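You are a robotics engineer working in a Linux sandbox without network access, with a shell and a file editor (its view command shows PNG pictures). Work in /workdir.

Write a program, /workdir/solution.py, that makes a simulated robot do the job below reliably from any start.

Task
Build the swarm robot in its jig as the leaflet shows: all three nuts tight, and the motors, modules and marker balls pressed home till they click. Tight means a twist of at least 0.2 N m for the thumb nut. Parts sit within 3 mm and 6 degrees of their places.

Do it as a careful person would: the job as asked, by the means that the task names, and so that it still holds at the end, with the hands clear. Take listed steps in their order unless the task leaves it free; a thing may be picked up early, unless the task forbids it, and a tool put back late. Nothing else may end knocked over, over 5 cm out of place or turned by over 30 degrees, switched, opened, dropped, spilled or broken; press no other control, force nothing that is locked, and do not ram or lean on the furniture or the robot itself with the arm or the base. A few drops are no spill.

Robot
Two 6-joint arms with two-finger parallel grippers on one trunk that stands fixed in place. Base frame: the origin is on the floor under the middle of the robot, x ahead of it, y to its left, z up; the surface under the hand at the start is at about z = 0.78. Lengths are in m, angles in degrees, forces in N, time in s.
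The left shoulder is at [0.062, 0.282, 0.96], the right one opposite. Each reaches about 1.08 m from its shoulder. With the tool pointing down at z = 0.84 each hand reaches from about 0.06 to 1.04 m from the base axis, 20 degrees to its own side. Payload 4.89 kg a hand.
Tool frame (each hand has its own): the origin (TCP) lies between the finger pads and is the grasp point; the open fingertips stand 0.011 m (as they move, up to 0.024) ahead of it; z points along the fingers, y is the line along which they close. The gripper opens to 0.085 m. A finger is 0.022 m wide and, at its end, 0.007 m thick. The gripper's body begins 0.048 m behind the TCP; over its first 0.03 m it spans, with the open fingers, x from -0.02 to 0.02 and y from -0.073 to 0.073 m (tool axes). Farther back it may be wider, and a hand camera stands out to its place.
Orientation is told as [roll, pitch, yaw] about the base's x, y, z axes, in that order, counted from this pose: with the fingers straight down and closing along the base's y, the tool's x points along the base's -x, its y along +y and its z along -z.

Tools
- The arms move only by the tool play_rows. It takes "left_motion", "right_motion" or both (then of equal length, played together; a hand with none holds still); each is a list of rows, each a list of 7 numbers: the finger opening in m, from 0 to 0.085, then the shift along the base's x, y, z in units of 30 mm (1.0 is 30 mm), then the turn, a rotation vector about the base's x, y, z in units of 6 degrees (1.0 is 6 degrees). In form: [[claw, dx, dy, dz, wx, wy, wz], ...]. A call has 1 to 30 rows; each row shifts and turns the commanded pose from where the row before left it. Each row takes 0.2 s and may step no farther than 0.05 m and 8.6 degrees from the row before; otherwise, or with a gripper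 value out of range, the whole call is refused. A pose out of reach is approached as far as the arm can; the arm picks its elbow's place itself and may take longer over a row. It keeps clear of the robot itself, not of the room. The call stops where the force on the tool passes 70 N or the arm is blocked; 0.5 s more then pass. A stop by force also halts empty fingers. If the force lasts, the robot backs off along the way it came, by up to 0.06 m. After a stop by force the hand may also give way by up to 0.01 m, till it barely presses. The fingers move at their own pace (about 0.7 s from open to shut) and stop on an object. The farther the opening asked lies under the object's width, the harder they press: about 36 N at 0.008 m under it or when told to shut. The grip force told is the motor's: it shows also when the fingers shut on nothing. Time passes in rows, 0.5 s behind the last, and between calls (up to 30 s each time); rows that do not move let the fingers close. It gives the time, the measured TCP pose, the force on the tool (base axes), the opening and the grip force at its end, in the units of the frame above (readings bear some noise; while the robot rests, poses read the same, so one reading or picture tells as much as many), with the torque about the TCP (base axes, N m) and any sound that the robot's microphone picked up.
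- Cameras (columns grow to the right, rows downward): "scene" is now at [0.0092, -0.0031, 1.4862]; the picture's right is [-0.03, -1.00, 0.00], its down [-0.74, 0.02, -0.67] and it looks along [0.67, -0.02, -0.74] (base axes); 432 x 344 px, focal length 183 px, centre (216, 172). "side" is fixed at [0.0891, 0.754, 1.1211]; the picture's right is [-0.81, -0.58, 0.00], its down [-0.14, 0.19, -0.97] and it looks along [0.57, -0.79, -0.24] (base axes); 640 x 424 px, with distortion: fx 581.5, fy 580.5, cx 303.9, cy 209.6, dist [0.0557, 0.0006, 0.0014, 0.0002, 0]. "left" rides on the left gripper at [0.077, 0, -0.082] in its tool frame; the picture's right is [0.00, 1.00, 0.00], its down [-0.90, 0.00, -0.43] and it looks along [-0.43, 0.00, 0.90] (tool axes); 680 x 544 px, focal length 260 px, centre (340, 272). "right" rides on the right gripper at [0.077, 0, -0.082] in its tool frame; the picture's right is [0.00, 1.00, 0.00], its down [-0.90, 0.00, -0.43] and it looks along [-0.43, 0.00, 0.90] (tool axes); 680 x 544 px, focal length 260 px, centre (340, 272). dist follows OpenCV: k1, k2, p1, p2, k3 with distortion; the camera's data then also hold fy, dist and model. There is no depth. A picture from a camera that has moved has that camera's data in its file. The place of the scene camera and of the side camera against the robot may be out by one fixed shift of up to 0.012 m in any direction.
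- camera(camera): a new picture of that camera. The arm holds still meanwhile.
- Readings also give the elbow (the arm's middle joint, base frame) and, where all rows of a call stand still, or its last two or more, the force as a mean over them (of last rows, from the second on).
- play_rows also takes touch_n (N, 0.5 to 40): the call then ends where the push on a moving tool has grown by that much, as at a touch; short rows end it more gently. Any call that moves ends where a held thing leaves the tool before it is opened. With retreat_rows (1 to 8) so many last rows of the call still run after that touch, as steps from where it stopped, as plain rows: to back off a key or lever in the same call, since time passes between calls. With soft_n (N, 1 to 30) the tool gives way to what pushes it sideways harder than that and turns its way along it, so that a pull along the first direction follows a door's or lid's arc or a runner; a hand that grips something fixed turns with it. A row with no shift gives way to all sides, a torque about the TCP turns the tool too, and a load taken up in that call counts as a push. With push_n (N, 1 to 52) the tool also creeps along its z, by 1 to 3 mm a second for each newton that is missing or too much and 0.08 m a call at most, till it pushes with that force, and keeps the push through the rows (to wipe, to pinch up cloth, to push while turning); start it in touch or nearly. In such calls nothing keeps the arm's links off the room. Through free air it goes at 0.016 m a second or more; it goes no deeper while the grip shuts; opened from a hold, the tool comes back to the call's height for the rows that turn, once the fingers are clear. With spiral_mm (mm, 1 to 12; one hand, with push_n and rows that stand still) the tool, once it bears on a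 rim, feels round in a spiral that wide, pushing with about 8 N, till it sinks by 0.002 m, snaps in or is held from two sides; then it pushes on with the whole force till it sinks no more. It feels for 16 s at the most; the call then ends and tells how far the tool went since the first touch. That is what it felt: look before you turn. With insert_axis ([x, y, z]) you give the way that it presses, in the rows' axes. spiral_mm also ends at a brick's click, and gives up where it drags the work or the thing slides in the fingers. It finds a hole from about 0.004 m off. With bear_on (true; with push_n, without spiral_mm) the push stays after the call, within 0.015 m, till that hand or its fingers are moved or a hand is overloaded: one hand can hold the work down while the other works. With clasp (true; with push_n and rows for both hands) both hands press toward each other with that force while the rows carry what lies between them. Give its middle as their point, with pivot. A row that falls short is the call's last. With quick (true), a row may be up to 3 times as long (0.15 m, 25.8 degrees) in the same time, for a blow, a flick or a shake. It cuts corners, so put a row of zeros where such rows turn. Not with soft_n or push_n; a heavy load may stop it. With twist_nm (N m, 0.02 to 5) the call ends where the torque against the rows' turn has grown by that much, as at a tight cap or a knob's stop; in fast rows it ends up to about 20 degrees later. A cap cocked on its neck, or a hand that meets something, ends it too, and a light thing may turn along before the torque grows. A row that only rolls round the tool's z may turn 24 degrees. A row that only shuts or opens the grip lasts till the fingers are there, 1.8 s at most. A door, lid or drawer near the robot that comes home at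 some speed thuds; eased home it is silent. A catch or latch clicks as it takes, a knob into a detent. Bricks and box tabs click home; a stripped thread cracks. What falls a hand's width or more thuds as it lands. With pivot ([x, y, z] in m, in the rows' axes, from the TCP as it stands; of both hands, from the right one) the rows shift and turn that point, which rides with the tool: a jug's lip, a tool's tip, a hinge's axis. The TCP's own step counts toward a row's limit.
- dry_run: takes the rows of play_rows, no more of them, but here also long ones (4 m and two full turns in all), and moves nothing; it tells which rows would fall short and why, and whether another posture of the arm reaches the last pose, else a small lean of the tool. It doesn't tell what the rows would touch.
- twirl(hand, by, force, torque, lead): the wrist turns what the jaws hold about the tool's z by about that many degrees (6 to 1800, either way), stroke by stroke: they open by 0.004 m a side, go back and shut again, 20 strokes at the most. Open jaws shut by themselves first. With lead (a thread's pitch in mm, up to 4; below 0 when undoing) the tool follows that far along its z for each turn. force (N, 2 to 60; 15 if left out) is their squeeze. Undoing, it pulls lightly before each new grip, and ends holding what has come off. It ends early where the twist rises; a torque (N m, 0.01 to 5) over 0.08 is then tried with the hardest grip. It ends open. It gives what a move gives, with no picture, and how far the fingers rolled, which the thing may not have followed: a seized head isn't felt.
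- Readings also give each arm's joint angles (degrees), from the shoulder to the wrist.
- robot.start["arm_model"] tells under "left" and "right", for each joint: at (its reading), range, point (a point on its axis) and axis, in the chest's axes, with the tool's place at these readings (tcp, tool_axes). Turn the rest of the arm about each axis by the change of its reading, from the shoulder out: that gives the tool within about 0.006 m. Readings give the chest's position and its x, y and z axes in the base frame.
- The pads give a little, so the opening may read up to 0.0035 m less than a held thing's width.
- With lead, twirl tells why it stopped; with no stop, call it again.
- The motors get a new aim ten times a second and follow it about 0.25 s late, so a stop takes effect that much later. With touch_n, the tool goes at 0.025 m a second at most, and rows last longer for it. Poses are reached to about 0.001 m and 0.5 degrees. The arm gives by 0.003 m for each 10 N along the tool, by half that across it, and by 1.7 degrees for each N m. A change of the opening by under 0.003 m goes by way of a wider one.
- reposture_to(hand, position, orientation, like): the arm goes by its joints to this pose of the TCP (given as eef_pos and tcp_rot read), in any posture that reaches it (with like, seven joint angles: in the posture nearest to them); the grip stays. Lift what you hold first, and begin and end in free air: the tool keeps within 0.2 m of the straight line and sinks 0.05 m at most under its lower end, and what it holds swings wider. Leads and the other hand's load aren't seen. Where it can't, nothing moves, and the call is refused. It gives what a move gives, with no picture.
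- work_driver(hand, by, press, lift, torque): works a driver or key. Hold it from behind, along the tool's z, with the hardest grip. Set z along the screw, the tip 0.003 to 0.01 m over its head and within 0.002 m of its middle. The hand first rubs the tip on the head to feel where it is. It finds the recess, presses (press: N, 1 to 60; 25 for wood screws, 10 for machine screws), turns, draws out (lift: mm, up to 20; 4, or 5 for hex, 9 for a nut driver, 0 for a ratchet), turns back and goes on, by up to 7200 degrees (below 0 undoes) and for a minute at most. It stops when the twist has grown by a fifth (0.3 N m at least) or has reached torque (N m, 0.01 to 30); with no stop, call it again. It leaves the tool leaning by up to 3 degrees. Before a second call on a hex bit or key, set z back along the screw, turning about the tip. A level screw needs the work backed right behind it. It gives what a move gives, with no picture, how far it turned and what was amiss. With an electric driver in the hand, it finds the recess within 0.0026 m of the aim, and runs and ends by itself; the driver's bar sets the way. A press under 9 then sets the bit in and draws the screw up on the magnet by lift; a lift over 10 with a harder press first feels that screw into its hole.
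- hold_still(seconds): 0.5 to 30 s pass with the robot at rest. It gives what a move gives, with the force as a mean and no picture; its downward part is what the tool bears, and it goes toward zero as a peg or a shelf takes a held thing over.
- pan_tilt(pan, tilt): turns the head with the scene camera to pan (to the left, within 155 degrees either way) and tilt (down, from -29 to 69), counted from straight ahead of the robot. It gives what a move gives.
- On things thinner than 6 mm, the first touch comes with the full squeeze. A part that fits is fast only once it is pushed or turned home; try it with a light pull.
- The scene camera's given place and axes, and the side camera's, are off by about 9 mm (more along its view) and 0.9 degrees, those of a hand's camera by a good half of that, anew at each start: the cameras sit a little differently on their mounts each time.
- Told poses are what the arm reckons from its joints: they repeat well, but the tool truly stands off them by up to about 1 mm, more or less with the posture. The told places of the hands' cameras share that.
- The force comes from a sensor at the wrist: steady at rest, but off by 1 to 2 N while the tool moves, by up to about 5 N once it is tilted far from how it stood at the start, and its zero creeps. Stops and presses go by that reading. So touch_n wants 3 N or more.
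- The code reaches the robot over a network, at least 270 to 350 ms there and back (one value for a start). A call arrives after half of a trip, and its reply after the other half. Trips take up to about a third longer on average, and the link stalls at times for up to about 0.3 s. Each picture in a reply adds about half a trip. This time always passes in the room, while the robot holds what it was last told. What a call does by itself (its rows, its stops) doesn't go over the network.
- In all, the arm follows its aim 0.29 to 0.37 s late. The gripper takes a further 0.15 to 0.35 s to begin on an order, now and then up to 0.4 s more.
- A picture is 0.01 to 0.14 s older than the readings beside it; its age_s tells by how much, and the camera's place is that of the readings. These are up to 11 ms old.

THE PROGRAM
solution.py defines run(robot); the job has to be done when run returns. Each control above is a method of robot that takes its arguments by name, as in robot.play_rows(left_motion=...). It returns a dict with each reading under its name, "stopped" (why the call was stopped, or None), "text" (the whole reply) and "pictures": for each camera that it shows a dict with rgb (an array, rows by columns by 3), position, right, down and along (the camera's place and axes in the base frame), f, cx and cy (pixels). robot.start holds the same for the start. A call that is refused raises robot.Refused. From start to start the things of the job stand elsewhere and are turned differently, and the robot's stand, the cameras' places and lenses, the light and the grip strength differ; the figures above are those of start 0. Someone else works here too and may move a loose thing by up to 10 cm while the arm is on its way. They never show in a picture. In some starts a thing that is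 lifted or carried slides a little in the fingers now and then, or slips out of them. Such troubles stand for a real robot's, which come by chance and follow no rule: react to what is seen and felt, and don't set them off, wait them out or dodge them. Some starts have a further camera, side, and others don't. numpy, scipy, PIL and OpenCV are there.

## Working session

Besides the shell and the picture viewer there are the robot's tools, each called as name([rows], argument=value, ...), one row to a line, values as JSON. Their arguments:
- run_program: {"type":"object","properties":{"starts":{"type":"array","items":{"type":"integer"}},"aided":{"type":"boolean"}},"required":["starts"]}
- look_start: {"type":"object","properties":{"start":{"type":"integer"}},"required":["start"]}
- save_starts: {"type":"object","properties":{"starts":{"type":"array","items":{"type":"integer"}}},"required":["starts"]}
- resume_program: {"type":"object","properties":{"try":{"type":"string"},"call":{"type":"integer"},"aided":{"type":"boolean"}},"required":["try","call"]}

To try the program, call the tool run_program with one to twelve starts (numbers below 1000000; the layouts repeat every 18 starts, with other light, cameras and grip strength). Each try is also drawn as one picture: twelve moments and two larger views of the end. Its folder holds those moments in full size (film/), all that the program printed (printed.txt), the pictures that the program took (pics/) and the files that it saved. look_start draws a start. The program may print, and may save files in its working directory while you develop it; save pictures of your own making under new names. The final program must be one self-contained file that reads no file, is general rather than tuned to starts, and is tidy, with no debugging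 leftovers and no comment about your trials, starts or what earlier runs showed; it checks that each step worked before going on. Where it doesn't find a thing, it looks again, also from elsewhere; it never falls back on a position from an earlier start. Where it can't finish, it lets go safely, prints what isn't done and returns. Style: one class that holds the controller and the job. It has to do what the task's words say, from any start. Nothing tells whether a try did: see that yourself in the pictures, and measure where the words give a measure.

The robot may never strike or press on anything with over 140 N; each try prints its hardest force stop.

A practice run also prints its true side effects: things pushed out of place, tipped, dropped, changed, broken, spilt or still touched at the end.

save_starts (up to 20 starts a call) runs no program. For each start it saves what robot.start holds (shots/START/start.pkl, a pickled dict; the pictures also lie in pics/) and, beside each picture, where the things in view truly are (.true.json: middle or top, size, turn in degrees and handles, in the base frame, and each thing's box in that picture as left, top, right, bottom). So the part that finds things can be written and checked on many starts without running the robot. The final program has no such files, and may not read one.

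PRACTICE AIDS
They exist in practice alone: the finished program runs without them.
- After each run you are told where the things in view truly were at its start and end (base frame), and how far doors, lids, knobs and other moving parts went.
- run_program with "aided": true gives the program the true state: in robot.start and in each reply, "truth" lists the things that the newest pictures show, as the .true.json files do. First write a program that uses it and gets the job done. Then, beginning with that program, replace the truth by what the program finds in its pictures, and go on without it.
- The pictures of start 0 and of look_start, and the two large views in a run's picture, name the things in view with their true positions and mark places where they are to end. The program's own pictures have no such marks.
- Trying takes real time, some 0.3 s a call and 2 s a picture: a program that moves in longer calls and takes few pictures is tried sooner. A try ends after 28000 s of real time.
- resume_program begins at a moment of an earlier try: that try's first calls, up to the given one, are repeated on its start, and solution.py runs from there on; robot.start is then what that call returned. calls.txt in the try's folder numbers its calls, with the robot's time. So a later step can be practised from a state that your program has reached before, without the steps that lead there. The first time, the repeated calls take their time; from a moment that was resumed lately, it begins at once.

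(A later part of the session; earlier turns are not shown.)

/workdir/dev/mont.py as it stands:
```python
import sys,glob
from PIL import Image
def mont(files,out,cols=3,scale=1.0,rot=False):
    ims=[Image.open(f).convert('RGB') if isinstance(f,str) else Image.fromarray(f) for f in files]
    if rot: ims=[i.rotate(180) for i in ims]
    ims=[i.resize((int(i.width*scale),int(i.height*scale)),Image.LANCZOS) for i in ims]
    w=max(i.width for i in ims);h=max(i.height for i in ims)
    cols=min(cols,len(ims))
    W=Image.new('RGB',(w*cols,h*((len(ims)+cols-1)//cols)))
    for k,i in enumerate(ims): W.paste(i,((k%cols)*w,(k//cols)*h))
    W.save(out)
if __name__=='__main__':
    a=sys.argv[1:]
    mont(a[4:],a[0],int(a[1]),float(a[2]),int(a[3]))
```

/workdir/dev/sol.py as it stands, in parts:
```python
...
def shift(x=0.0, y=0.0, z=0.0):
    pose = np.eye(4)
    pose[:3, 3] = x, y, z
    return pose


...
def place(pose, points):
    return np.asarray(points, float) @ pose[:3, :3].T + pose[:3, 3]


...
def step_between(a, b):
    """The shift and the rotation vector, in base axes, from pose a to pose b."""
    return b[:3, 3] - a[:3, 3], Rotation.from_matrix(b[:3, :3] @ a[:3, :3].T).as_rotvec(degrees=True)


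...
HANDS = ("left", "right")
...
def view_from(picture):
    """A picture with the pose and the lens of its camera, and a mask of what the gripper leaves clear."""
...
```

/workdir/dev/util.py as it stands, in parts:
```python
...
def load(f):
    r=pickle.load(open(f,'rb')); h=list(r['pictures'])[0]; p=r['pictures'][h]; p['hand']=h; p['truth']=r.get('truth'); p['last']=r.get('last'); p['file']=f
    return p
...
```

run_program(starts=[18,20,23], aided=true)

```text
start 18: the program ran to its end; ended at 182 s after 113 calls; force stops 0; side effects: none; picture: runs/007_start18/film.png
truly, at the start (base frame, m): battery pack middle [0.685, 0.324, 0.8], turned -166.0 degrees; spacer middle [0.833, 0.124, 0.787], turned -90.0 degrees; spacer middle [0.788, 0.052, 0.807], turned -62.0 degrees; spacer middle [0.802, 0.261, 0.807], turned -138.0 degrees; circuit board middle [0.68, -0.205, 0.82], turned -90.0 degrees; gear motor middle [0.541, 0.307, 0.801], turned -165.0 degrees; gear motor middle [0.565, -0.392, 0.806], turned 110.0 degrees; thumb nut middle [0.526, 0.108, 0.787], turned -78.0 degrees; thumb nut middle [0.52, -0.046, 0.787], turned -125.0 degrees; thumb nut middle [0.646, 0.418, 0.787], turned 120.0 degrees; radio module middle [0.54, 0.178, 0.794], turned 73.0 degrees; sensor module middle [0.779, -0.438, 0.794], turned -168.0 degrees; marker ball middle [0.642, -0.357, 0.802], turned 110.0 degrees; marker ball middle [0.666, -0.434, 0.789], turned 175.0 degrees; marker ball middle [0.789, -0.095, 0.802], turned 114.0 degrees; robot chassis middle [0.68, -0.02, 0.823], turned -90.0 degrees
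truly, at the end (base frame, m): battery pack middle [0.685, 0.324, 0.8], turned -166.0 degrees; spacer middle [0.833, 0.124, 0.787], turned -90.0 degrees; spacer middle [0.788, 0.052, 0.807], turned -62.0 degrees; spacer middle [0.802, 0.261, 0.807], turned -138.0 degrees; circuit board middle [0.68, -0.205, 0.82], turned -90.0 degrees; gear motor middle [0.541, 0.307, 0.801], turned -165.0 degrees; gear motor middle [0.565, -0.392, 0.806], turned 110.0 degrees; thumb nut middle [0.526, 0.108, 0.787], turned -78.0 degrees; thumb nut middle [0.52, -0.046, 0.787], turned -125.0 degrees; thumb nut middle [0.646, 0.418, 0.787], turned 120.0 degrees; radio module middle [0.54, 0.178, 0.794], turned 73.0 degrees; sensor module middle [0.779, -0.438, 0.794], turned -168.0 degrees; marker ball middle [0.642, -0.357, 0.802], turned 110.0 degrees; marker ball middle [0.666, -0.434, 0.789], turned 175.0 degrees; marker ball middle [0.789, -0.095, 0.802], turned 114.0 degrees; robot chassis middle [0.68, -0.02, 0.823], turned -90.0 degrees

start 20: the program ran to its end; ended at 181 s after 113 calls; force stops 0; side effects: none; picture: runs/007_start20/film.png
truly, at the start (base frame, m): battery pack middle [0.689, 0.449, 0.8], turned -170.0 degrees; spacer middle [0.79, 0.217, 0.807], turned 177.0 degrees; spacer middle [0.525, -0.01, 0.787], turned 90.0 degrees; spacer middle [0.778, 0.26, 0.807], turned 13.0 degrees; circuit board middle [0.68, -0.105, 0.82], turned -90.0 degrees; gear motor middle [0.736, 0.354, 0.805], turned -159.0 degrees; gear motor middle [0.789, -0.316, 0.801], turned -83.0 degrees; thumb nut middle [0.541, 0.071, 0.791], turned 96.0 degrees; thumb nut middle [0.528, 0.262, 0.787], turned 146.0 degrees; thumb nut middle [0.802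, 0.118, 0.796], turned -152.0 degrees; radio module middle [0.762, 0.219, 0.803], turned 87.0 degrees; sensor module middle [0.716, -0.35, 0.792], turned 10.0 degrees; marker ball middle [0.67, -0.25, 0.802], turned -151.0 degrees; marker ball middle [0.599, -0.353, 0.793], turned -1.0 degrees; marker ball middle [0.723, -0.251, 0.802], turned 56.0 degrees; robot chassis middle [0.68, 0.08, 0.823], turned -90.0 degrees
truly, at the end (base frame, m): battery pack middle [0.689, 0.449, 0.8], turned -170.0 degrees; spacer middle [0.79, 0.217, 0.807], turned 177.0 degrees; spacer middle [0.525, -0.01, 0.787], turned 90.0 degrees; spacer middle [0.778, 0.26, 0.807], turned 13.0 degrees; circuit board middle [0.68, -0.105, 0.82], turned -90.0 degrees; gear motor middle [0.736, 0.354, 0.805], turned -159.0 degrees; gear motor middle [0.789, -0.316, 0.801], turned -83.0 degrees; thumb nut middle [0.541, 0.071, 0.791], turned 96.0 degrees; thumb nut middle [0.528, 0.262, 0.787], turned 146.0 degrees; thumb nut middle [0.802, 0.118, 0.796], turned -152.0 degrees; radio module middle [0.762, 0.219, 0.803], turned 87.0 degrees; sensor module middle [0.716, -0.35, 0.792], turned 10.0 degrees; marker ball middle [0.67, -0.25, 0.802], turned -151.0 degrees; marker ball middle [0.599, -0.353, 0.793], turned -1.0 degrees; marker ball middle [0.723, -0.251, 0.802], turned 56.0 degrees; robot chassis middle [0.68, 0.08, 0.823], turned -90.0 degrees

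start 23: the program ran to its end; ended at 180 s after 113 calls; force stops 0; side effects: none; picture: runs/007_start23/film.png
truly, at the start (base frame, m): battery pack middle [0.639, 0.506, 0.796], turned 61.0 degrees; spacer middle [0.852, 0.165, 0.807], turned -130.0 degrees; spacer middle [0.857, 0.061, 0.807], turned 142.0 degrees; spacer middle [0.617, 0.103, 0.807], turned -88.0 degrees; circuit board middle [0.73, -0.105, 0.82], turned -90.0 degrees; gear motor middle [0.669, 0.377, 0.805], turned 6.0 degrees; gear motor middle [0.838, -0.333, 0.801], turned 119.0 degrees; thumb nut middle [0.578, 0.326, 0.787], turned -59.0 degrees; thumb nut middle [0.591, 0.276, 0.789], turned -169.0 degrees; thumb nut middle [0.73, 0.425, 0.796], turned 47.0 degrees; radio module middle [0.72, 0.511, 0.794], turned -177.0 degrees; sensor module middle [0.58, -0.333, 0.794], turned 81.0 degrees; marker ball middle [0.584, 0.02, 0.793], turned 86.0 degrees; marker ball middle [0.586, -0.04, 0.789], turned -74.0 degrees; marker ball middle [0.632, -0.375, 0.793], turned -55.0 degrees; robot chassis middle [0.73, 0.08, 0.823], turned -90.0 degrees
truly, at the end (base frame, m): battery pack middle [0.639, 0.506, 0.796], turned 61.0 degrees; spacer middle [0.852, 0.165, 0.807], turned -130.0 degrees; spacer middle [0.857, 0.061, 0.807], turned 142.0 degrees; spacer middle [0.617, 0.103, 0.807], turned -88.0 degrees; circuit board middle [0.73, -0.105, 0.82], turned -90.0 degrees; gear motor middle [0.669, 0.377, 0.805], turned 6.0 degrees; gear motor middle [0.838, -0.333, 0.801], turned 119.0 degrees; thumb nut middle [0.578, 0.326, 0.787], turned -59.0 degrees; thumb nut middle [0.591, 0.276, 0.789], turned -169.0 degrees; thumb nut middle [0.73, 0.425,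 0.796], turned 47.0 degrees; radio module middle [0.72, 0.511, 0.794], turned -177.0 degrees; sensor module middle [0.58, -0.333, 0.794], turned 81.0 degrees; marker ball middle [0.584, 0.02, 0.793], turned 86.0 degrees; marker ball middle [0.586, -0.04, 0.789], turned -74.0 degrees; marker ball middle [0.632, -0.375, 0.793], turned -55.0 degrees; robot chassis middle [0.73, 0.08, 0.823], turned -90.0 degrees
```

```bash
cd /workdir; for s in 18 20 23; do cat runs/007_start$s/log.txt; done; ls runs/007_start18 | head -70 | tr '\n' ' '; cat > dev/data.py <<'E'
import sys,glob,pickle,json,os,re,time
sys.path.insert(0,'/workdir/dev')
from sol import *
from mont import mont
np.set_printoptions(suppress=True,precision=2,linewidth=200)
def rundir(s): return sorted(d for d in glob.glob(f'/workdir/runs/*_start{s}') if os.path.exists(d+'/mount.pkl') and glob.glob(d+'/v_*close*'))[-1]
def views(s,tag):
    d=rundir(s); M=pickle.load(open(d+'/mount.pkl','rb')); out=[]
    for f in sorted(glob.glob(f'{d}/v_*_{tag}*.pkl')):
        p=pickle.load(open(f,'rb')); v=view_from(p['pic']); v.raw=v.pose.copy()
        if p['hand'] in M: v.pose=v.pose@M[p['hand']]; v.tool=p['tool'][p['hand']]; v.width=p['width'][p['hand']]
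        v.hand=p['hand']; v.truth=p['truth']; v.file=os.path.basename(f)[2:-4]; out.append(v)
    return out
def truth(s):
    T={}
    for f in glob.glob(f'/workdir/shots/{s%18}/pics/*.true.json'):
        for t in json.load(open(f))['things']: T[(t['name'],tuple(t['centre']))]=t
    return [T[k] for k in sorted(T)]
def jig(s):
    c=np.array([t for t in truth(s) if t['name']=='robot chassis'][0]['centre'])*1000
    return shift(c[0],c[1],780)
E
cd dev; python3 -c "
from data import *
V=views(18,'survey'); mont([v.rgb for v in V],'../pics/m.png',4,0.7,True)
for v in V[:8]: print((inv(v.tool)@v.raw)[:3,3])
print([len(truth(s)) for s in range(18)])
"
```

```text
over [ 679.  -202.   801.3] 0.0 3
right [3, 3, 3, 3, 3] [-1.9  -0.15 -2.11  0.1  -0.17 -0.37] [-0.29 -0.65  0.17  0.    0.11 -0.  ] 0.034028026002362835
over [ 676.  -199.   801.3] 0.0 3
left [3, 3, 3, 3, 3] [-3.48  5.07  0.32 -0.08 -0.09 -0.08] [-0.14 -1.4   0.8  -0.02 -0.04 -0.23] 0.08646788781719295
real 145.54055094718933
over [ 684.  -105.   801.3] 0.0 3
right [2, 1, 2, 1, 2] [ 0.26 -2.87 -4.81 -0.02  0.08  0.56] [-0.25 -0.2  -0.8  -0.02  0.   -0.06] 0.03481445938120942
over [ 686.  -112.   801.3] 0.0 3
left [3, 3, 3, 3, 3] [ 2.89 -9.    1.59 -0.27 -0.34 -0.32] [-0.83  0.42 -1.01  0.    0.04 -0.06] 0.06456726724814124
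real 148.8105344772339
over [ 721.  -106.   801.3] 0.0 3
right [3, 3, 3, 3, 3] [ 0.28  3.65  4.78 -0.59 -0.12 -0.12] [-0.01  1.71  0.67  0.01 -0.35  0.02] 0.10874162844222734
over [ 732.  -103.   801.3] 0.0 3
left [3, 3, 3, 3, 3] [-1.99  1.76  9.2   0.13 -0.25 -0.06] [ 0.98  0.79  1.11 -0.03 -0.05 -0.05] 0.029224542998275385
real 142.4162995815277
calls.txt film film.png log.txt mount.pkl pics printed.txt solution.py v_001_scene.pkl v_002_over.pkl v_003_cal.pkl v_004_cal.pkl v_005_cal.pkl v_006_cal.pkl v_007_cal.pkl v_008_survey.pkl v_009_survey.pkl v_010_survey.pkl v_011_survey.pkl v_012_survey.pkl v_013_survey.pkl v_014_over.pkl v_015_cal.pkl v_016_cal.pkl v_017_cal.pkl v_018_cal.pkl v_019_cal.pkl v_020_survey.pkl v_021_survey.pkl v_022_survey.pkl v_023_survey.pkl v_024_survey.pkl v_025_survey.pkl v_026_close_spacer_833_124_787.pkl v_027_close_spacer_833_124_787.pkl v_028_close_spacer_833_124_787.pkl v_029_close_thumbnut_520_-46_787.pkl v_030_close_thumbnut_520_-46_787.pkl v_031_close_thumbnut_520_-46_787.pkl v_032_close_radiomodule_540_178_794.pkl v_033_close_radiomodule_540_178_794.pkl v_034_close_radiomodule_540_178_794.pkl v_035_close_batterypack_685_324_800.pkl v_036_close_batterypack_685_324_800.pkl v_037_close_batterypack_685_324_800.pkl v_038_close_gearmotor_541_307_801.pkl v_039_close_gearmotor_541_307_801.pkl v_040_close_gearmotor_541_307_801.pkl v_041_close_spacer_788_52_807.pkl v_042_close_spacer_788_52_807.pkl v_043_close_spacer_788_52_807.pkl v_044_close_markerball_666_-434_789.pkl v_045_close_markerball_666_-434_789.pkl v_046_close_markerball_666_-434_789.pkl v_047_close_sensormodule_779_-438_794.pkl v_048_close_sensormodule_779_-438_794.pkl v_049_close_sensormodule_779_-438_794.pkl v_050_close_markerball_642_-357_802.pkl v_051_close_markerball_642_-357_802.pkl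 v_052_close_markerball_642_-357_802.pkl v_053_close_gearmotor_565_-392_806.pkl v_054_close_gearmotor_565_-392_806.pkl v_055_close_gearmotor_565_-392_806.pkl [ 76.52  -0.7  -81.47]
[ 76.8   -0.54 -81.3 ]
[ 76.3  -0.2 -81.6]
[ 76.3  -0.1 -81.3]
[ 76.56  -0.84 -81.73]
[ 76.7   -0.54 -81.3 ]
[ 76.98  -1.03 -80.83]
[ 76.88  -0.79 -81.03]
[16, 16, 16, 16, 16, 16, 16, 16, 16, 16, 16, 16, 16, 16, 16, 16, 16, 16]
```

View /workdir/pics/m.png

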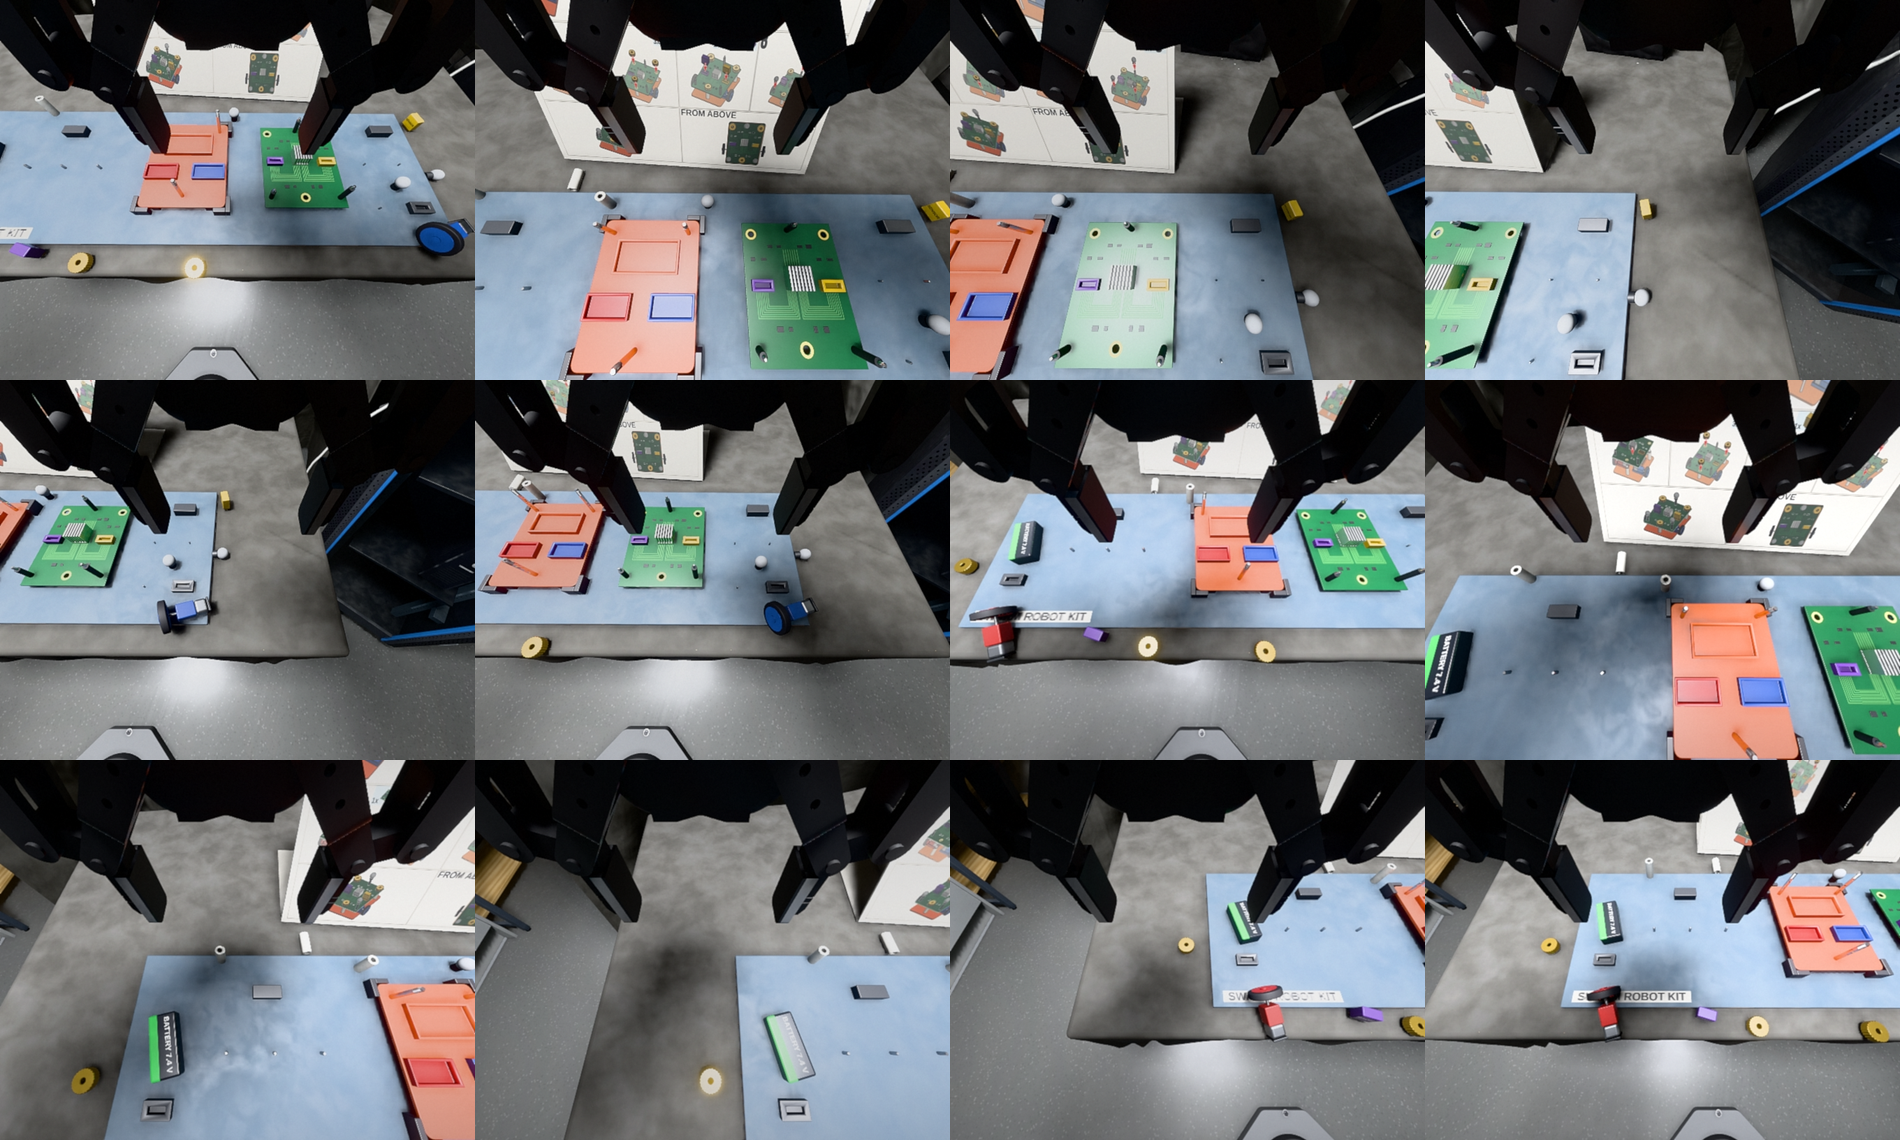

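run_program(starts=[21,22,25,26,27,29,30,32,33], aided=true)

```text
start 21: the program ran to its end; ended at 171 s after 107 calls; force stops 0; side effects: none; picture: runs/008_start21/film.png
truly, at the start (base frame, m): battery pack middle [0.539, 0.346, 0.797], turned 27.0 degrees; spacer middle [0.707, 0.222, 0.807], turned -112.0 degrees; spacer middle [0.486, -0.067, 0.798], turned 151.0 degrees; spacer middle [0.508, 0.041, 0.807], turned -91.0 degrees; circuit board middle [0.63, -0.255, 0.82], turned -90.0 degrees; gear motor middle [0.515, 0.19, 0.801], turned 23.0 degrees; gear motor middle [0.679, -0.38, 0.805], turned 76.0 degrees; thumb nut middle [0.712, 0.266, 0.796], turned -40.0 degrees; thumb nut middle [0.748, -0.134, 0.796], turned -154.0 degrees; thumb nut middle [0.617, 0.233, 0.796], turned 24.0 degrees; radio module middle [0.555, 0.064, 0.803], turned 32.0 degrees; sensor module middle [0.504, -0.289, 0.803], turned 14.0 degrees; marker ball middle [0.475, -0.347, 0.793], turned 87.0 degrees; marker ball middle [0.756, -0.211, 0.802], turned -134.0 degrees; marker ball middle [0.478, -0.147, 0.793], turned 168.0 degrees; robot chassis middle [0.63, -0.07, 0.823], turned -90.0 degrees
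truly, at the end (base frame, m): battery pack middle [0.539, 0.346, 0.797], turned 27.0 degrees; spacer middle [0.707, 0.222, 0.807], turned -112.0 degrees; spacer middle [0.486, -0.067, 0.798], turned 151.0 degrees; spacer middle [0.508, 0.041, 0.807], turned -91.0 degrees; circuit board middle [0.63, -0.255, 0.82], turned -90.0 degrees; gear motor middle [0.515, 0.19, 0.801], turned 23.0 degrees; gear motor middle [0.679, -0.38, 0.805], turned 76.0 degrees; thumb nut middle [0.712, 0.266, 0.796], turned -40.0 degrees; thumb nut middle [0.748, -0.134, 0.796], turned -154.0 degrees; thumb nut middle [0.617, 0.233, 0.796], turned 24.0 degrees; radio module middle [0.555, 0.064, 0.803], turned 32.0 degrees; sensor module middle [0.504, -0.289, 0.803], turned 14.0 degrees; marker ball middle [0.475, -0.347, 0.793], turned 87.0 degrees; marker ball middle [0.756, -0.211, 0.802], turned -134.0 degrees; marker ball middle [0.478, -0.147, 0.793], turned 168.0 degrees; robot chassis middle [0.63, -0.07, 0.823], turned -90.0 degrees

start 22: the program ran to its end; ended at 169 s after 107 calls; force stops 0; side effects: none; picture: runs/008_start22/film.png
truly, at the start (base frame, m): battery pack middle [0.588, 0.358, 0.8], turned -145.0 degrees; spacer middle [0.564, 0.292, 0.807], turned -138.0 degrees; spacer middle [0.728, 0.144, 0.807], turned 147.0 degrees; spacer middle [0.806, -0.062, 0.807], turned 42.0 degrees; circuit board middle [0.68, -0.205, 0.82], turned -90.0 degrees; gear motor middle [0.537, 0.142, 0.801], turned 148.0 degrees; gear motor middle [0.688, -0.337, 0.805], turned -142.0 degrees; thumb nut middle [0.552, -0.041, 0.796], turned -24.0 degrees; thumb nut middle [0.722, 0.244, 0.796], turned 145.0 degrees; thumb nut middle [0.802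, 0.114, 0.796], turned -142.0 degrees; radio module middle [0.776, 0.411, 0.792], turned -21.0 degrees; sensor module middle [0.521, -0.124, 0.794], turned 173.0 degrees; marker ball middle [0.577, -0.277, 0.802], turned 149.0 degrees; marker ball middle [0.804, -0.128, 0.802], turned 180.0 degrees; marker ball middle [0.618, -0.483, 0.793], turned -34.0 degrees; robot chassis middle [0.68, -0.02, 0.823], turned -90.0 degrees
truly, at the end (base frame, m): battery pack middle [0.588, 0.358, 0.8], turned -145.0 degrees; spacer middle [0.564, 0.292, 0.807], turned -138.0 degrees; spacer middle [0.728, 0.144, 0.807], turned 147.0 degrees; spacer middle [0.806, -0.062, 0.807], turned 42.0 degrees; circuit board middle [0.68, -0.205, 0.82], turned -90.0 degrees; gear motor middle [0.537, 0.142, 0.801], turned 148.0 degrees; gear motor middle [0.688, -0.337, 0.805], turned -142.0 degrees; thumb nut middle [0.552, -0.041, 0.796], turned -24.0 degrees; thumb nut middle [0.722, 0.244, 0.796], turned 145.0 degrees; thumb nut middle [0.802, 0.114, 0.796], turned -142.0 degrees; radio module middle [0.776, 0.411, 0.792], turned -21.0 degrees; sensor module middle [0.521, -0.124, 0.794], turned 173.0 degrees; marker ball middle [0.577, -0.277, 0.802], turned 149.0 degrees; marker ball middle [0.804, -0.128, 0.802], turned 180.0 degrees; marker ball middle [0.618, -0.483, 0.793], turned -34.0 degrees; robot chassis middle [0.68, -0.02, 0.823], turned -90.0 degrees

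start 25: the program ran to its end; ended at 184 s after 113 calls; force stops 0; side effects: none; picture: runs/008_start25/film.png
truly, at the start (base frame, m): battery pack middle [0.752, 0.349, 0.8], turned 113.0 degrees; spacer middle [0.599, 0.424, 0.807], turned 162.0 degrees; spacer middle [0.749, -0.01, 0.807], turned -131.0 degrees; spacer middle [0.651, 0.422, 0.807], turned 162.0 degrees; circuit board middle [0.63, -0.155, 0.82], turned -90.0 degrees; gear motor middle [0.644, 0.168, 0.805], turned -141.0 degrees; gear motor middle [0.698, -0.426, 0.796], turned 142.0 degrees; thumb nut middle [0.722, 0.142, 0.796], turned 33.0 degrees; thumb nut middle [0.715, 0.426, 0.796], turned 87.0 degrees; thumb nut middle [0.518, 0.297, 0.796], turned -20.0 degrees; radio module middle [0.521, 0.451, 0.794], turned 14.0 degrees; sensor module middle [0.633, -0.354, 0.803], turned -164.0 degrees; marker ball middle [0.586, -0.417, 0.793], turned -107.0 degrees; marker ball middle [0.755, -0.295, 0.802], turned -50.0 degrees; marker ball middle [0.486, -0.218, 0.789], turned -74.0 degrees; robot chassis middle [0.63, 0.03, 0.823], turned -90.0 degrees
truly, at the end (base frame, m): battery pack middle [0.752, 0.349, 0.8], turned 113.0 degrees; spacer middle [0.599, 0.424, 0.807], turned 162.0 degrees; spacer middle [0.749, -0.01, 0.807], turned -131.0 degrees; spacer middle [0.651, 0.422, 0.807], turned 162.0 degrees; circuit board middle [0.63, -0.155, 0.82], turned -90.0 degrees; gear motor middle [0.644, 0.168, 0.805], turned -141.0 degrees; gear motor middle [0.698, -0.426, 0.796], turned 142.0 degrees; thumb nut middle [0.722, 0.142, 0.796], turned 33.0 degrees; thumb nut middle [0.715, 0.426, 0.796], turned 87.0 degrees; thumb nut middle [0.518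, 0.297, 0.796], turned -20.0 degrees; radio module middle [0.521, 0.451, 0.794], turned 14.0 degrees; sensor module middle [0.633, -0.354, 0.803], turned -164.0 degrees; marker ball middle [0.586, -0.417, 0.793], turned -107.0 degrees; marker ball middle [0.755, -0.295, 0.802], turned -50.0 degrees; marker ball middle [0.486, -0.218, 0.789], turned -74.0 degrees; robot chassis middle [0.63, 0.03, 0.823], turned -90.0 degrees

start 26: the program ran to its end; ended at 178 s after 113 calls; force stops 0; side effects: none; picture: runs/008_start26/film.png
truly, at the start (base frame, m): battery pack middle [0.752, 0.49, 0.8], turned 41.0 degrees; spacer middle [0.525, 0.282, 0.798], turned 82.0 degrees; spacer middle [0.617, 0.499, 0.807], turned 135.0 degrees; spacer middle [0.537, 0.447, 0.798], turned -34.0 degrees; circuit board middle [0.68, -0.055, 0.82], turned -90.0 degrees; gear motor middle [0.602, 0.265, 0.805], turned 167.0 degrees; gear motor middle [0.586, -0.305, 0.796], turned -22.0 degrees; thumb nut middle [0.566, 0.503, 0.796], turned 67.0 degrees; thumb nut middle [0.608, 0.445, 0.796], turned 163.0 degrees; thumb nut middle [0.796, 0.01, 0.796], turned 30.0 degrees; radio module middle [0.713, 0.566, 0.794], turned 81.0 degrees; sensor module middle [0.685, -0.186, 0.803], turned -21.0 degrees; marker ball middle [0.653, 0.035, 0.802], turned 36.0 degrees; marker ball middle [0.716, -0.265, 0.802], turned 10.0 degrees; marker ball middle [0.535, -0.169, 0.789], turned -100.0 degrees; robot chassis middle [0.68, 0.13, 0.823], turned -90.0 degrees
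truly, at the end (base frame, m): battery pack middle [0.752, 0.49, 0.8], turned 41.0 degrees; spacer middle [0.525, 0.282, 0.798], turned 82.0 degrees; spacer middle [0.617, 0.499, 0.807], turned 135.0 degrees; spacer middle [0.537, 0.447, 0.798], turned -34.0 degrees; circuit board middle [0.68, -0.055, 0.82], turned -90.0 degrees; gear motor middle [0.602, 0.265, 0.805], turned 167.0 degrees; gear motor middle [0.586, -0.305, 0.796], turned -22.0 degrees; thumb nut middle [0.566, 0.503, 0.796], turned 67.0 degrees; thumb nut middle [0.608, 0.445, 0.796], turned 163.0 degrees; thumb nut middle [0.796, 0.01, 0.796], turned 30.0 degrees; radio module middle [0.713, 0.566, 0.794], turned 81.0 degrees; sensor module middle [0.685, -0.186, 0.803], turned -21.0 degrees; marker ball middle [0.653, 0.035, 0.802], turned 36.0 degrees; marker ball middle [0.716, -0.265, 0.802], turned 10.0 degrees; marker ball middle [0.535, -0.169, 0.789], turned -100.0 degrees; robot chassis middle [0.68, 0.13, 0.823], turned -90.0 degrees

start 27: the program ran to its end; ended at 188 s after 113 calls; force stops 0; side effects: none; picture: runs/008_start27/film.png
truly, at the start (base frame, m): battery pack middle [0.653, 0.353, 0.8], turned 36.0 degrees; spacer middle [0.471, 0.187, 0.798], turned -101.0 degrees; spacer middle [0.581, 0.09, 0.807], turned -30.0 degrees; spacer middle [0.648, 0.442, 0.798], turned -162.0 degrees; circuit board middle [0.63, -0.205, 0.82], turned -90.0 degrees; gear motor middle [0.727, 0.14, 0.805], turned 109.0 degrees; gear motor middle [0.521, -0.4, 0.801], turned -81.0 degrees; thumb nut middle [0.488, 0.33, 0.789], turned 154.0 degrees; thumb nut middle [0.663, 0.097, 0.796], turned -43.0 degrees; thumb nut middle [0.491, 0.232, 0.791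], turned 99.0 degrees; radio module middle [0.486, 0.059, 0.794], turned 69.0 degrees; sensor module middle [0.697, -0.445, 0.794], turned -10.0 degrees; marker ball middle [0.475, -0.178, 0.793], turned 94.0 degrees; marker ball middle [0.46, -0.408, 0.793], turned -38.0 degrees; marker ball middle [0.716, -0.304, 0.802], turned -141.0 degrees; robot chassis middle [0.63, -0.02, 0.823], turned -90.0 degrees
truly, at the end (base frame, m): battery pack middle [0.653, 0.353, 0.8], turned 36.0 degrees; spacer middle [0.471, 0.187, 0.798], turned -101.0 degrees; spacer middle [0.581, 0.09, 0.807], turned -30.0 degrees; spacer middle [0.648, 0.442, 0.798], turned -162.0 degrees; circuit board middle [0.63, -0.205, 0.82], turned -90.0 degrees; gear motor middle [0.727, 0.14, 0.805], turned 109.0 degrees; gear motor middle [0.521, -0.4, 0.801], turned -81.0 degrees; thumb nut middle [0.488, 0.33, 0.789], turned 154.0 degrees; thumb nut middle [0.663, 0.097, 0.796], turned -43.0 degrees; thumb nut middle [0.491, 0.232, 0.791], turned 99.0 degrees; radio module middle [0.486, 0.059, 0.794], turned 69.0 degrees; sensor module middle [0.697, -0.445, 0.794], turned -10.0 degrees; marker ball middle [0.475, -0.178, 0.793], turned 94.0 degrees; marker ball middle [0.46, -0.408, 0.793], turned -38.0 degrees; marker ball middle [0.716, -0.304, 0.802], turned -141.0 degrees; robot chassis middle [0.63, -0.02, 0.823], turned -90.0 degrees

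start 29: the program ran to its end; ended at 178 s after 113 calls; force stops 0; side effects: none; picture: runs/008_start29/film.png
truly, at the start (base frame, m): battery pack middle [0.582, 0.263, 0.8], turned 118.0 degrees; spacer middle [0.63, 0.1, 0.807], turned 26.0 degrees; spacer middle [0.416, 0.074, 0.807], turned 155.0 degrees; spacer middle [0.387, 0.395, 0.787], turned -135.0 degrees; circuit board middle [0.53, -0.205, 0.82], turned -90.0 degrees; gear motor middle [0.462, 0.397, 0.796], turned -178.0 degrees; gear motor middle [0.566, -0.478, 0.796], turned 0.0 degrees; thumb nut middle [0.649, -0.025, 0.796], turned 92.0 degrees; thumb nut middle [0.388, 0.266, 0.789], turned -170.0 degrees; thumb nut middle [0.493, 0.181, 0.796], turned 6.0 degrees; radio module middle [0.41, 0.222, 0.803], turned -100.0 degrees; sensor module middle [0.407, -0.283, 0.803], turned 167.0 degrees; marker ball middle [0.645, -0.149, 0.802], turned 83.0 degrees; marker ball middle [0.385, -0.237, 0.793], turned 77.0 degrees; marker ball middle [0.387, -0.099, 0.793], turned -3.0 degrees; robot leaflet middle [0.81, -0.1, 0.913], turned -80.0 degrees
truly, at the end (base frame, m): battery pack middle [0.582, 0.263, 0.8], turned 118.0 degrees; spacer middle [0.63, 0.1, 0.807], turned 26.0 degrees; spacer middle [0.416, 0.074, 0.807], turned 155.0 degrees; spacer middle [0.387, 0.395, 0.787], turned -135.0 degrees; circuit board middle [0.53, -0.205, 0.82], turned -90.0 degrees; gear motor middle [0.462, 0.397, 0.796], turned -178.0 degrees; gear motor middle [0.566, -0.478, 0.796], turned 0.0 degrees; thumb nut middle [0.649, -0.025, 0.796], turned 92.0 degrees; thumb nut middle [0.388, 0.266, 0.789], turned -170.0 degrees; thumb nut middle [0.493, 0.181, 0.796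], turned 6.0 degrees; radio module middle [0.41, 0.222, 0.803], turned -100.0 degrees; sensor module middle [0.407, -0.283, 0.803], turned 167.0 degrees; marker ball middle [0.645, -0.149, 0.802], turned 83.0 degrees; marker ball middle [0.385, -0.237, 0.793], turned 77.0 degrees; marker ball middle [0.387, -0.099, 0.793], turned -3.0 degrees; robot chassis middle [0.53, -0.02, 0.823], turned -90.0 degrees

start 30: the program ran to its end; ended at 176 s after 113 calls; force stops 0; side effects: none; picture: runs/008_start30/film.png
truly, at the start (base frame, m): battery pack middle [0.493, 0.116, 0.799], turned 117.0 degrees; spacer middle [0.49, 0.352, 0.798], turned 115.0 degrees; spacer middle [0.679, 0.361, 0.807], turned -149.0 degrees; spacer middle [0.529, -0.109, 0.807], turned -36.0 degrees; circuit board middle [0.63, -0.205, 0.82], turned -90.0 degrees; gear motor middle [0.665, 0.25, 0.805], turned 0.0 degrees; gear motor middle [0.492, -0.357, 0.801], turned -4.0 degrees; thumb nut middle [0.573, 0.1, 0.796], turned 120.0 degrees; thumb nut middle [0.531, 0.269, 0.796], turned 107.0 degrees; thumb nut middle [0.561, 0.393, 0.792], turned -174.0 degrees; radio module middle [0.742, 0.067, 0.803], turned 82.0 degrees; sensor module middle [0.514, -0.3, 0.803], turned -117.0 degrees; marker ball middle [0.684, -0.452, 0.793], turned 149.0 degrees; marker ball middle [0.496, -0.455, 0.793], turned -15.0 degrees; marker ball middle [0.586, -0.352, 0.802], turned -124.0 degrees; robot chassis middle [0.63, -0.02, 0.823], turned -90.0 degrees
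truly, at the end (base frame, m): battery pack middle [0.493, 0.116, 0.799], turned 117.0 degrees; spacer middle [0.49, 0.352, 0.798], turned 115.0 degrees; spacer middle [0.679, 0.361, 0.807], turned -149.0 degrees; spacer middle [0.529, -0.109, 0.807], turned -36.0 degrees; circuit board middle [0.63, -0.205, 0.82], turned -90.0 degrees; gear motor middle [0.665, 0.25, 0.805], turned 0.0 degrees; gear motor middle [0.492, -0.357, 0.801], turned -4.0 degrees; thumb nut middle [0.573, 0.1, 0.796], turned 120.0 degrees; thumb nut middle [0.531, 0.269, 0.796], turned 107.0 degrees; thumb nut middle [0.561, 0.393, 0.792], turned -174.0 degrees; radio module middle [0.742, 0.067, 0.803], turned 82.0 degrees; sensor module middle [0.514, -0.3, 0.803], turned -117.0 degrees; marker ball middle [0.684, -0.452, 0.793], turned 149.0 degrees; marker ball middle [0.496, -0.455, 0.793], turned -15.0 degrees; marker ball middle [0.586, -0.352, 0.802], turned -124.0 degrees; robot chassis middle [0.63, -0.02, 0.823], turned -90.0 degrees

start 32: the program ran to its end; ended at 181 s after 107 calls; force stops 0; side effects: none; picture: runs/008_start32/film.png
truly, at the start (base frame, m): battery pack middle [0.675, 0.417, 0.8], turned -7.0 degrees; spacer middle [0.544, 0.5, 0.787], turned -162.0 degrees; spacer middle [0.712, 0.468, 0.807], turned -141.0 degrees; spacer middle [0.524, 0.159, 0.798], turned -47.0 degrees; circuit board middle [0.68, -0.105, 0.82], turned -90.0 degrees; gear motor middle [0.544, 0.408, 0.801], turned 173.0 degrees; gear motor middle [0.549, -0.233, 0.801], turned -31.0 degrees; thumb nut middle [0.775, 0.35, 0.796], turned -94.0 degrees; thumb nut middle [0.659, 0.226, 0.796], turned 113.0 degrees; thumb nut middle [0.555, 0.323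, 0.796], turned 178.0 degrees; radio module middle [0.645, 0.469, 0.803], turned -176.0 degrees; sensor module middle [0.693, -0.347, 0.786], turned -167.0 degrees; marker ball middle [0.809, -0.153, 0.802], turned -82.0 degrees; marker ball middle [0.659, -0.234, 0.802], turned 93.0 degrees; marker ball middle [0.525, 0.019, 0.793], turned 53.0 degrees; robot chassis middle [0.68, 0.08, 0.823], turned -90.0 degrees
truly, at the end (base frame, m): battery pack middle [0.675, 0.417, 0.8], turned -7.0 degrees; spacer middle [0.544, 0.5, 0.787], turned -162.0 degrees; spacer middle [0.712, 0.468, 0.807], turned -141.0 degrees; spacer middle [0.524, 0.159, 0.798], turned -47.0 degrees; circuit board middle [0.68, -0.105, 0.82], turned -90.0 degrees; gear motor middle [0.544, 0.408, 0.801], turned 173.0 degrees; gear motor middle [0.549, -0.233, 0.801], turned -31.0 degrees; thumb nut middle [0.775, 0.35, 0.796], turned -94.0 degrees; thumb nut middle [0.659, 0.226, 0.796], turned 113.0 degrees; thumb nut middle [0.555, 0.323, 0.796], turned 178.0 degrees; radio module middle [0.645, 0.469, 0.803], turned -176.0 degrees; sensor module middle [0.693, -0.347, 0.786], turned -167.0 degrees; marker ball middle [0.809, -0.153, 0.802], turned -82.0 degrees; marker ball middle [0.659, -0.234, 0.802], turned 93.0 degrees; marker ball middle [0.525, 0.019, 0.793], turned 53.0 degrees; robot chassis middle [0.68, 0.08, 0.823], turned -90.0 degrees

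start 33: the program ran to its end; ended at 179 s after 107 calls; force stops 0; side effects: none; picture: runs/008_start33/film.png
truly, at the start (base frame, m): battery pack middle [0.527, 0.314, 0.791], turned -83.0 degrees; spacer middle [0.748, 0.529, 0.807], turned -170.0 degrees; spacer middle [0.683, 0.233, 0.807], turned -100.0 degrees; spacer middle [0.689, 0.317, 0.807], turned -105.0 degrees; circuit board middle [0.68, -0.055, 0.82], turned -90.0 degrees; gear motor middle [0.723, 0.415, 0.805], turned -158.0 degrees; gear motor middle [0.775, -0.309, 0.796], turned -129.0 degrees; thumb nut middle [0.644, 0.442, 0.796], turned -80.0 degrees; thumb nut middle [0.605, 0.228, 0.796], turned 27.0 degrees; thumb nut middle [0.541, 0.239, 0.79], turned 81.0 degrees; radio module middle [0.658, 0.562, 0.794], turned -54.0 degrees; sensor module middle [0.523, -0.109, 0.786], turned -83.0 degrees; marker ball middle [0.561, -0.25, 0.802], turned -168.0 degrees; marker ball middle [0.632, -0.324, 0.793], turned -68.0 degrees; marker ball middle [0.803, -0.167, 0.802], turned 27.0 degrees; robot chassis middle [0.68, 0.13, 0.823], turned -90.0 degrees
truly, at the end (base frame, m): battery pack middle [0.527, 0.314, 0.791], turned -83.0 degrees; spacer middle [0.748, 0.529, 0.807], turned -170.0 degrees; spacer middle [0.683, 0.233, 0.807], turned -100.0 degrees; spacer middle [0.689, 0.317, 0.807], turned -105.0 degrees; circuit board middle [0.68, -0.055, 0.82], turned -90.0 degrees; gear motor middle [0.723, 0.415, 0.805], turned -158.0 degrees; gear motor middle [0.775, -0.309, 0.796], turned -129.0 degrees; thumb nut middle [0.644, 0.442, 0.796], turned -80.0 degrees; thumb nut middle [0.605, 0.228, 0.796], turned 27.0 degrees; thumb nut middle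 [0.541, 0.239, 0.79], turned 81.0 degrees; radio module middle [0.658, 0.562, 0.794], turned -54.0 degrees; sensor module middle [0.523, -0.109, 0.786], turned -83.0 degrees; marker ball middle [0.561, -0.25, 0.802], turned -168.0 degrees; marker ball middle [0.632, -0.324, 0.793], turned -68.0 degrees; marker ball middle [0.803, -0.167, 0.802], turned 27.0 degrees; robot chassis middle [0.68, 0.13, 0.823], turned -90.0 degrees
```

```bash
cd /workdir; for d in runs/008*; do echo $d; grep -v "over\|real" $d/log.txt | cut -c1-120; done; cd dev; python3 -c "
from data import *
V=views(20,'cal'); mont([v.rgb for v in V[:3]],'../pics/m.png',3,0.8,True)
for s in (18,20,23):
  V=views(s,'')[1:]
  for h in HANDS:
    A=np.array([np.r_[step_between(np.eye(4),inv(v.tool)@v.raw)] for v in V if v.hand==h]); print(A.mean(0),A.std(0))
    A=np.array([v.raw[:3,3]-place(v.tool,(76.7,0,-81.5)) for v in V if v.hand==h]); print('   ',A.mean(0),A.std(0))
"
```

```text
runs/008_start21
right [3, 3, 3, 3, 3] [ 2.72 -1.72 -6.19 -0.13  0.11  0.03] [ 0.09 -0.51  0.5  -0.04 -0.25  0.09] 0.03975847640019481
left [3, 3, 3, 3, 3] [-0.62 -1.34 -0.06 -0.1  -0.06  0.48] [-1.29 -0.54  0.31  0.04 -0.06 -0.4 ] 0.06313148714541011
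runs/008_start22
right [3, 3, 3, 3, 3] [ 4.41 -1.05 -4.98 -0.07  0.39 -0.13] [-0.42 -0.34  0.27 -0.09 -0.07  0.1 ] 0.05673119345141231
left [3, 3, 3, 3, 3] [-2.49  1.83  1.45  0.82  0.45 -0.08] [-1.9  -0.31  0.11 -0.09  0.06 -0.22] 0.05586099131056699
runs/008_start25
right [3, 3, 3, 3, 3] [ 1.11  3.33 -5.38  0.07 -0.12 -0.3 ] [-0.76 -0.39 -0.5  -0.03 -0.03 -0.06] 0.06707227207215283
left [3, 2, 3, 3, 3] [-0.44  0.31  5.74  0.16 -0.28  0.66] [-1.65 -0.1  -0.4  -0.    0.06 -0.05] 0.055444309562452054
runs/008_start26
right [3, 3, 3, 3, 3] [ 4.08  6.57  1.85  0.45 -0.11  0.13] [ 0.2  -0.35  0.38 -0.09 -0.13  0.03] 0.09141401225556853
left [3, 3, 3, 3, 3] [-0.09 -0.36  5.75 -0.1  -0.05  0.02] [-0.45 -0.4   0.11 -0.08 -0.08 -0.1 ] 0.07362127220658392
runs/008_start27
right [3, 3, 3, 3, 3] [ 1.92 -4.4   1.53  0.28 -0.19 -0.52] [ 0.75  0.48  0.61  0.01 -0.14  0.1 ] 0.04962608409738323
left [3, 2, 3, 2, 3] [-0.76 -0.01 -1.75  0.14  0.24 -0.44] [ 1.79  0.28 -0.77 -0.06 -0.04  0.05] 0.06810582271229748
runs/008_start29
right [3, 3, 3, 3, 3] [-4.26  0.8   8.75  0.5  -0.24  0.05] [ 0.67  0.2   0.46  0.02  0.02 -0.08] 0.07140606135951089
left [3, 3, 3, 2, 3] [ 2.12 -1.98  1.93 -0.14 -0.04 -0.14] [ 0.16  0.21 -0.71 -0.05 -0.03 -0.08] 0.028614134604278838
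runs/008_start30
right [3, 3, 3, 3, 3] [ 4.61 -0.6  -3.51  0.29  0.33  0.4 ] [ 0.36  0.2   0.36 -0.02 -0.01 -0.06] 0.06612285733292667
left [3, 3, 3, 2, 3] [-4.61 -0.44 -1.47 -0.43 -0.12 -0.4 ] [ 0.61  0.1   0.21 -0.09 -0.04  0.18] 0.03709372661795385
runs/008_start32
right [3, 3, 3, 3, 3] [-2.81  0.93  1.13  0.1   0.64 -0.09] [-0.66 -0.04 -0.28 -0.03 -0.07 -0.07] 0.04671392549975906
left [3, 3, 3, 3, 3] [-1.35  0.33  1.55 -0.13 -0.07  0.43] [-0.86  0.09 -0.44 -0.02 -0.05 -0.05] 0.048293065616562866
runs/008_start33
right [3, 3, 3, 3, 3] [-2.39  4.66  0.45  0.06 -0.2  -0.07] [ 0.07  0.27 -0.09 -0.09 -0.04  0.13] 0.08780486442102577
left [3, 3, 3, 3, 3] [ 2.83  4.69 -7.85 -0.16  0.02 -0.4 ] [ 0.69  0.94  0.16 -0.04 -0.17 -0.01] 0.045008692680808204
[ 76.8   -0.91 -80.96 -19.92 -19.94  88.43] [0.37 0.37 0.21 0.04 0.05 0.04]
    [-0.2  -1.   -0.53] [0.18 0.19 0.21]
[ 76.58  -0.4  -81.3  -19.94 -19.95  88.45] [0.37 0.26 0.19 0.05 0.05 0.04]
    [ 0.16 -0.51 -0.17] [0.24 0.21 0.21]
[ 77.75   0.46 -81.12 -19.97 -19.97  88.43] [0.28 0.48 0.17 0.03 0.04 0.03]
    [-1.01  0.6  -0.56] [0.17 0.21 0.18]
[ 77.37   0.04 -81.42 -19.98 -19.98  88.44] [0.29 0.34 0.21 0.05 0.03 0.04]
    [-0.74 -0.03 -0.19] [0.19 0.21 0.18]
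[ 76.47   0.53 -81.07 -20.01 -20.04  88.41] [0.39 0.32 0.18 0.04 0.05 0.03]
    [ 0.37  0.63 -0.39] [0.21 0.21 0.15]
[ 76.84   0.26 -81.4  -19.99 -20.05  88.41] [0.34 0.26 0.16 0.05 0.05 0.03]
    [-0.15  0.35 -0.1 ] [0.22 0.28 0.17]
```

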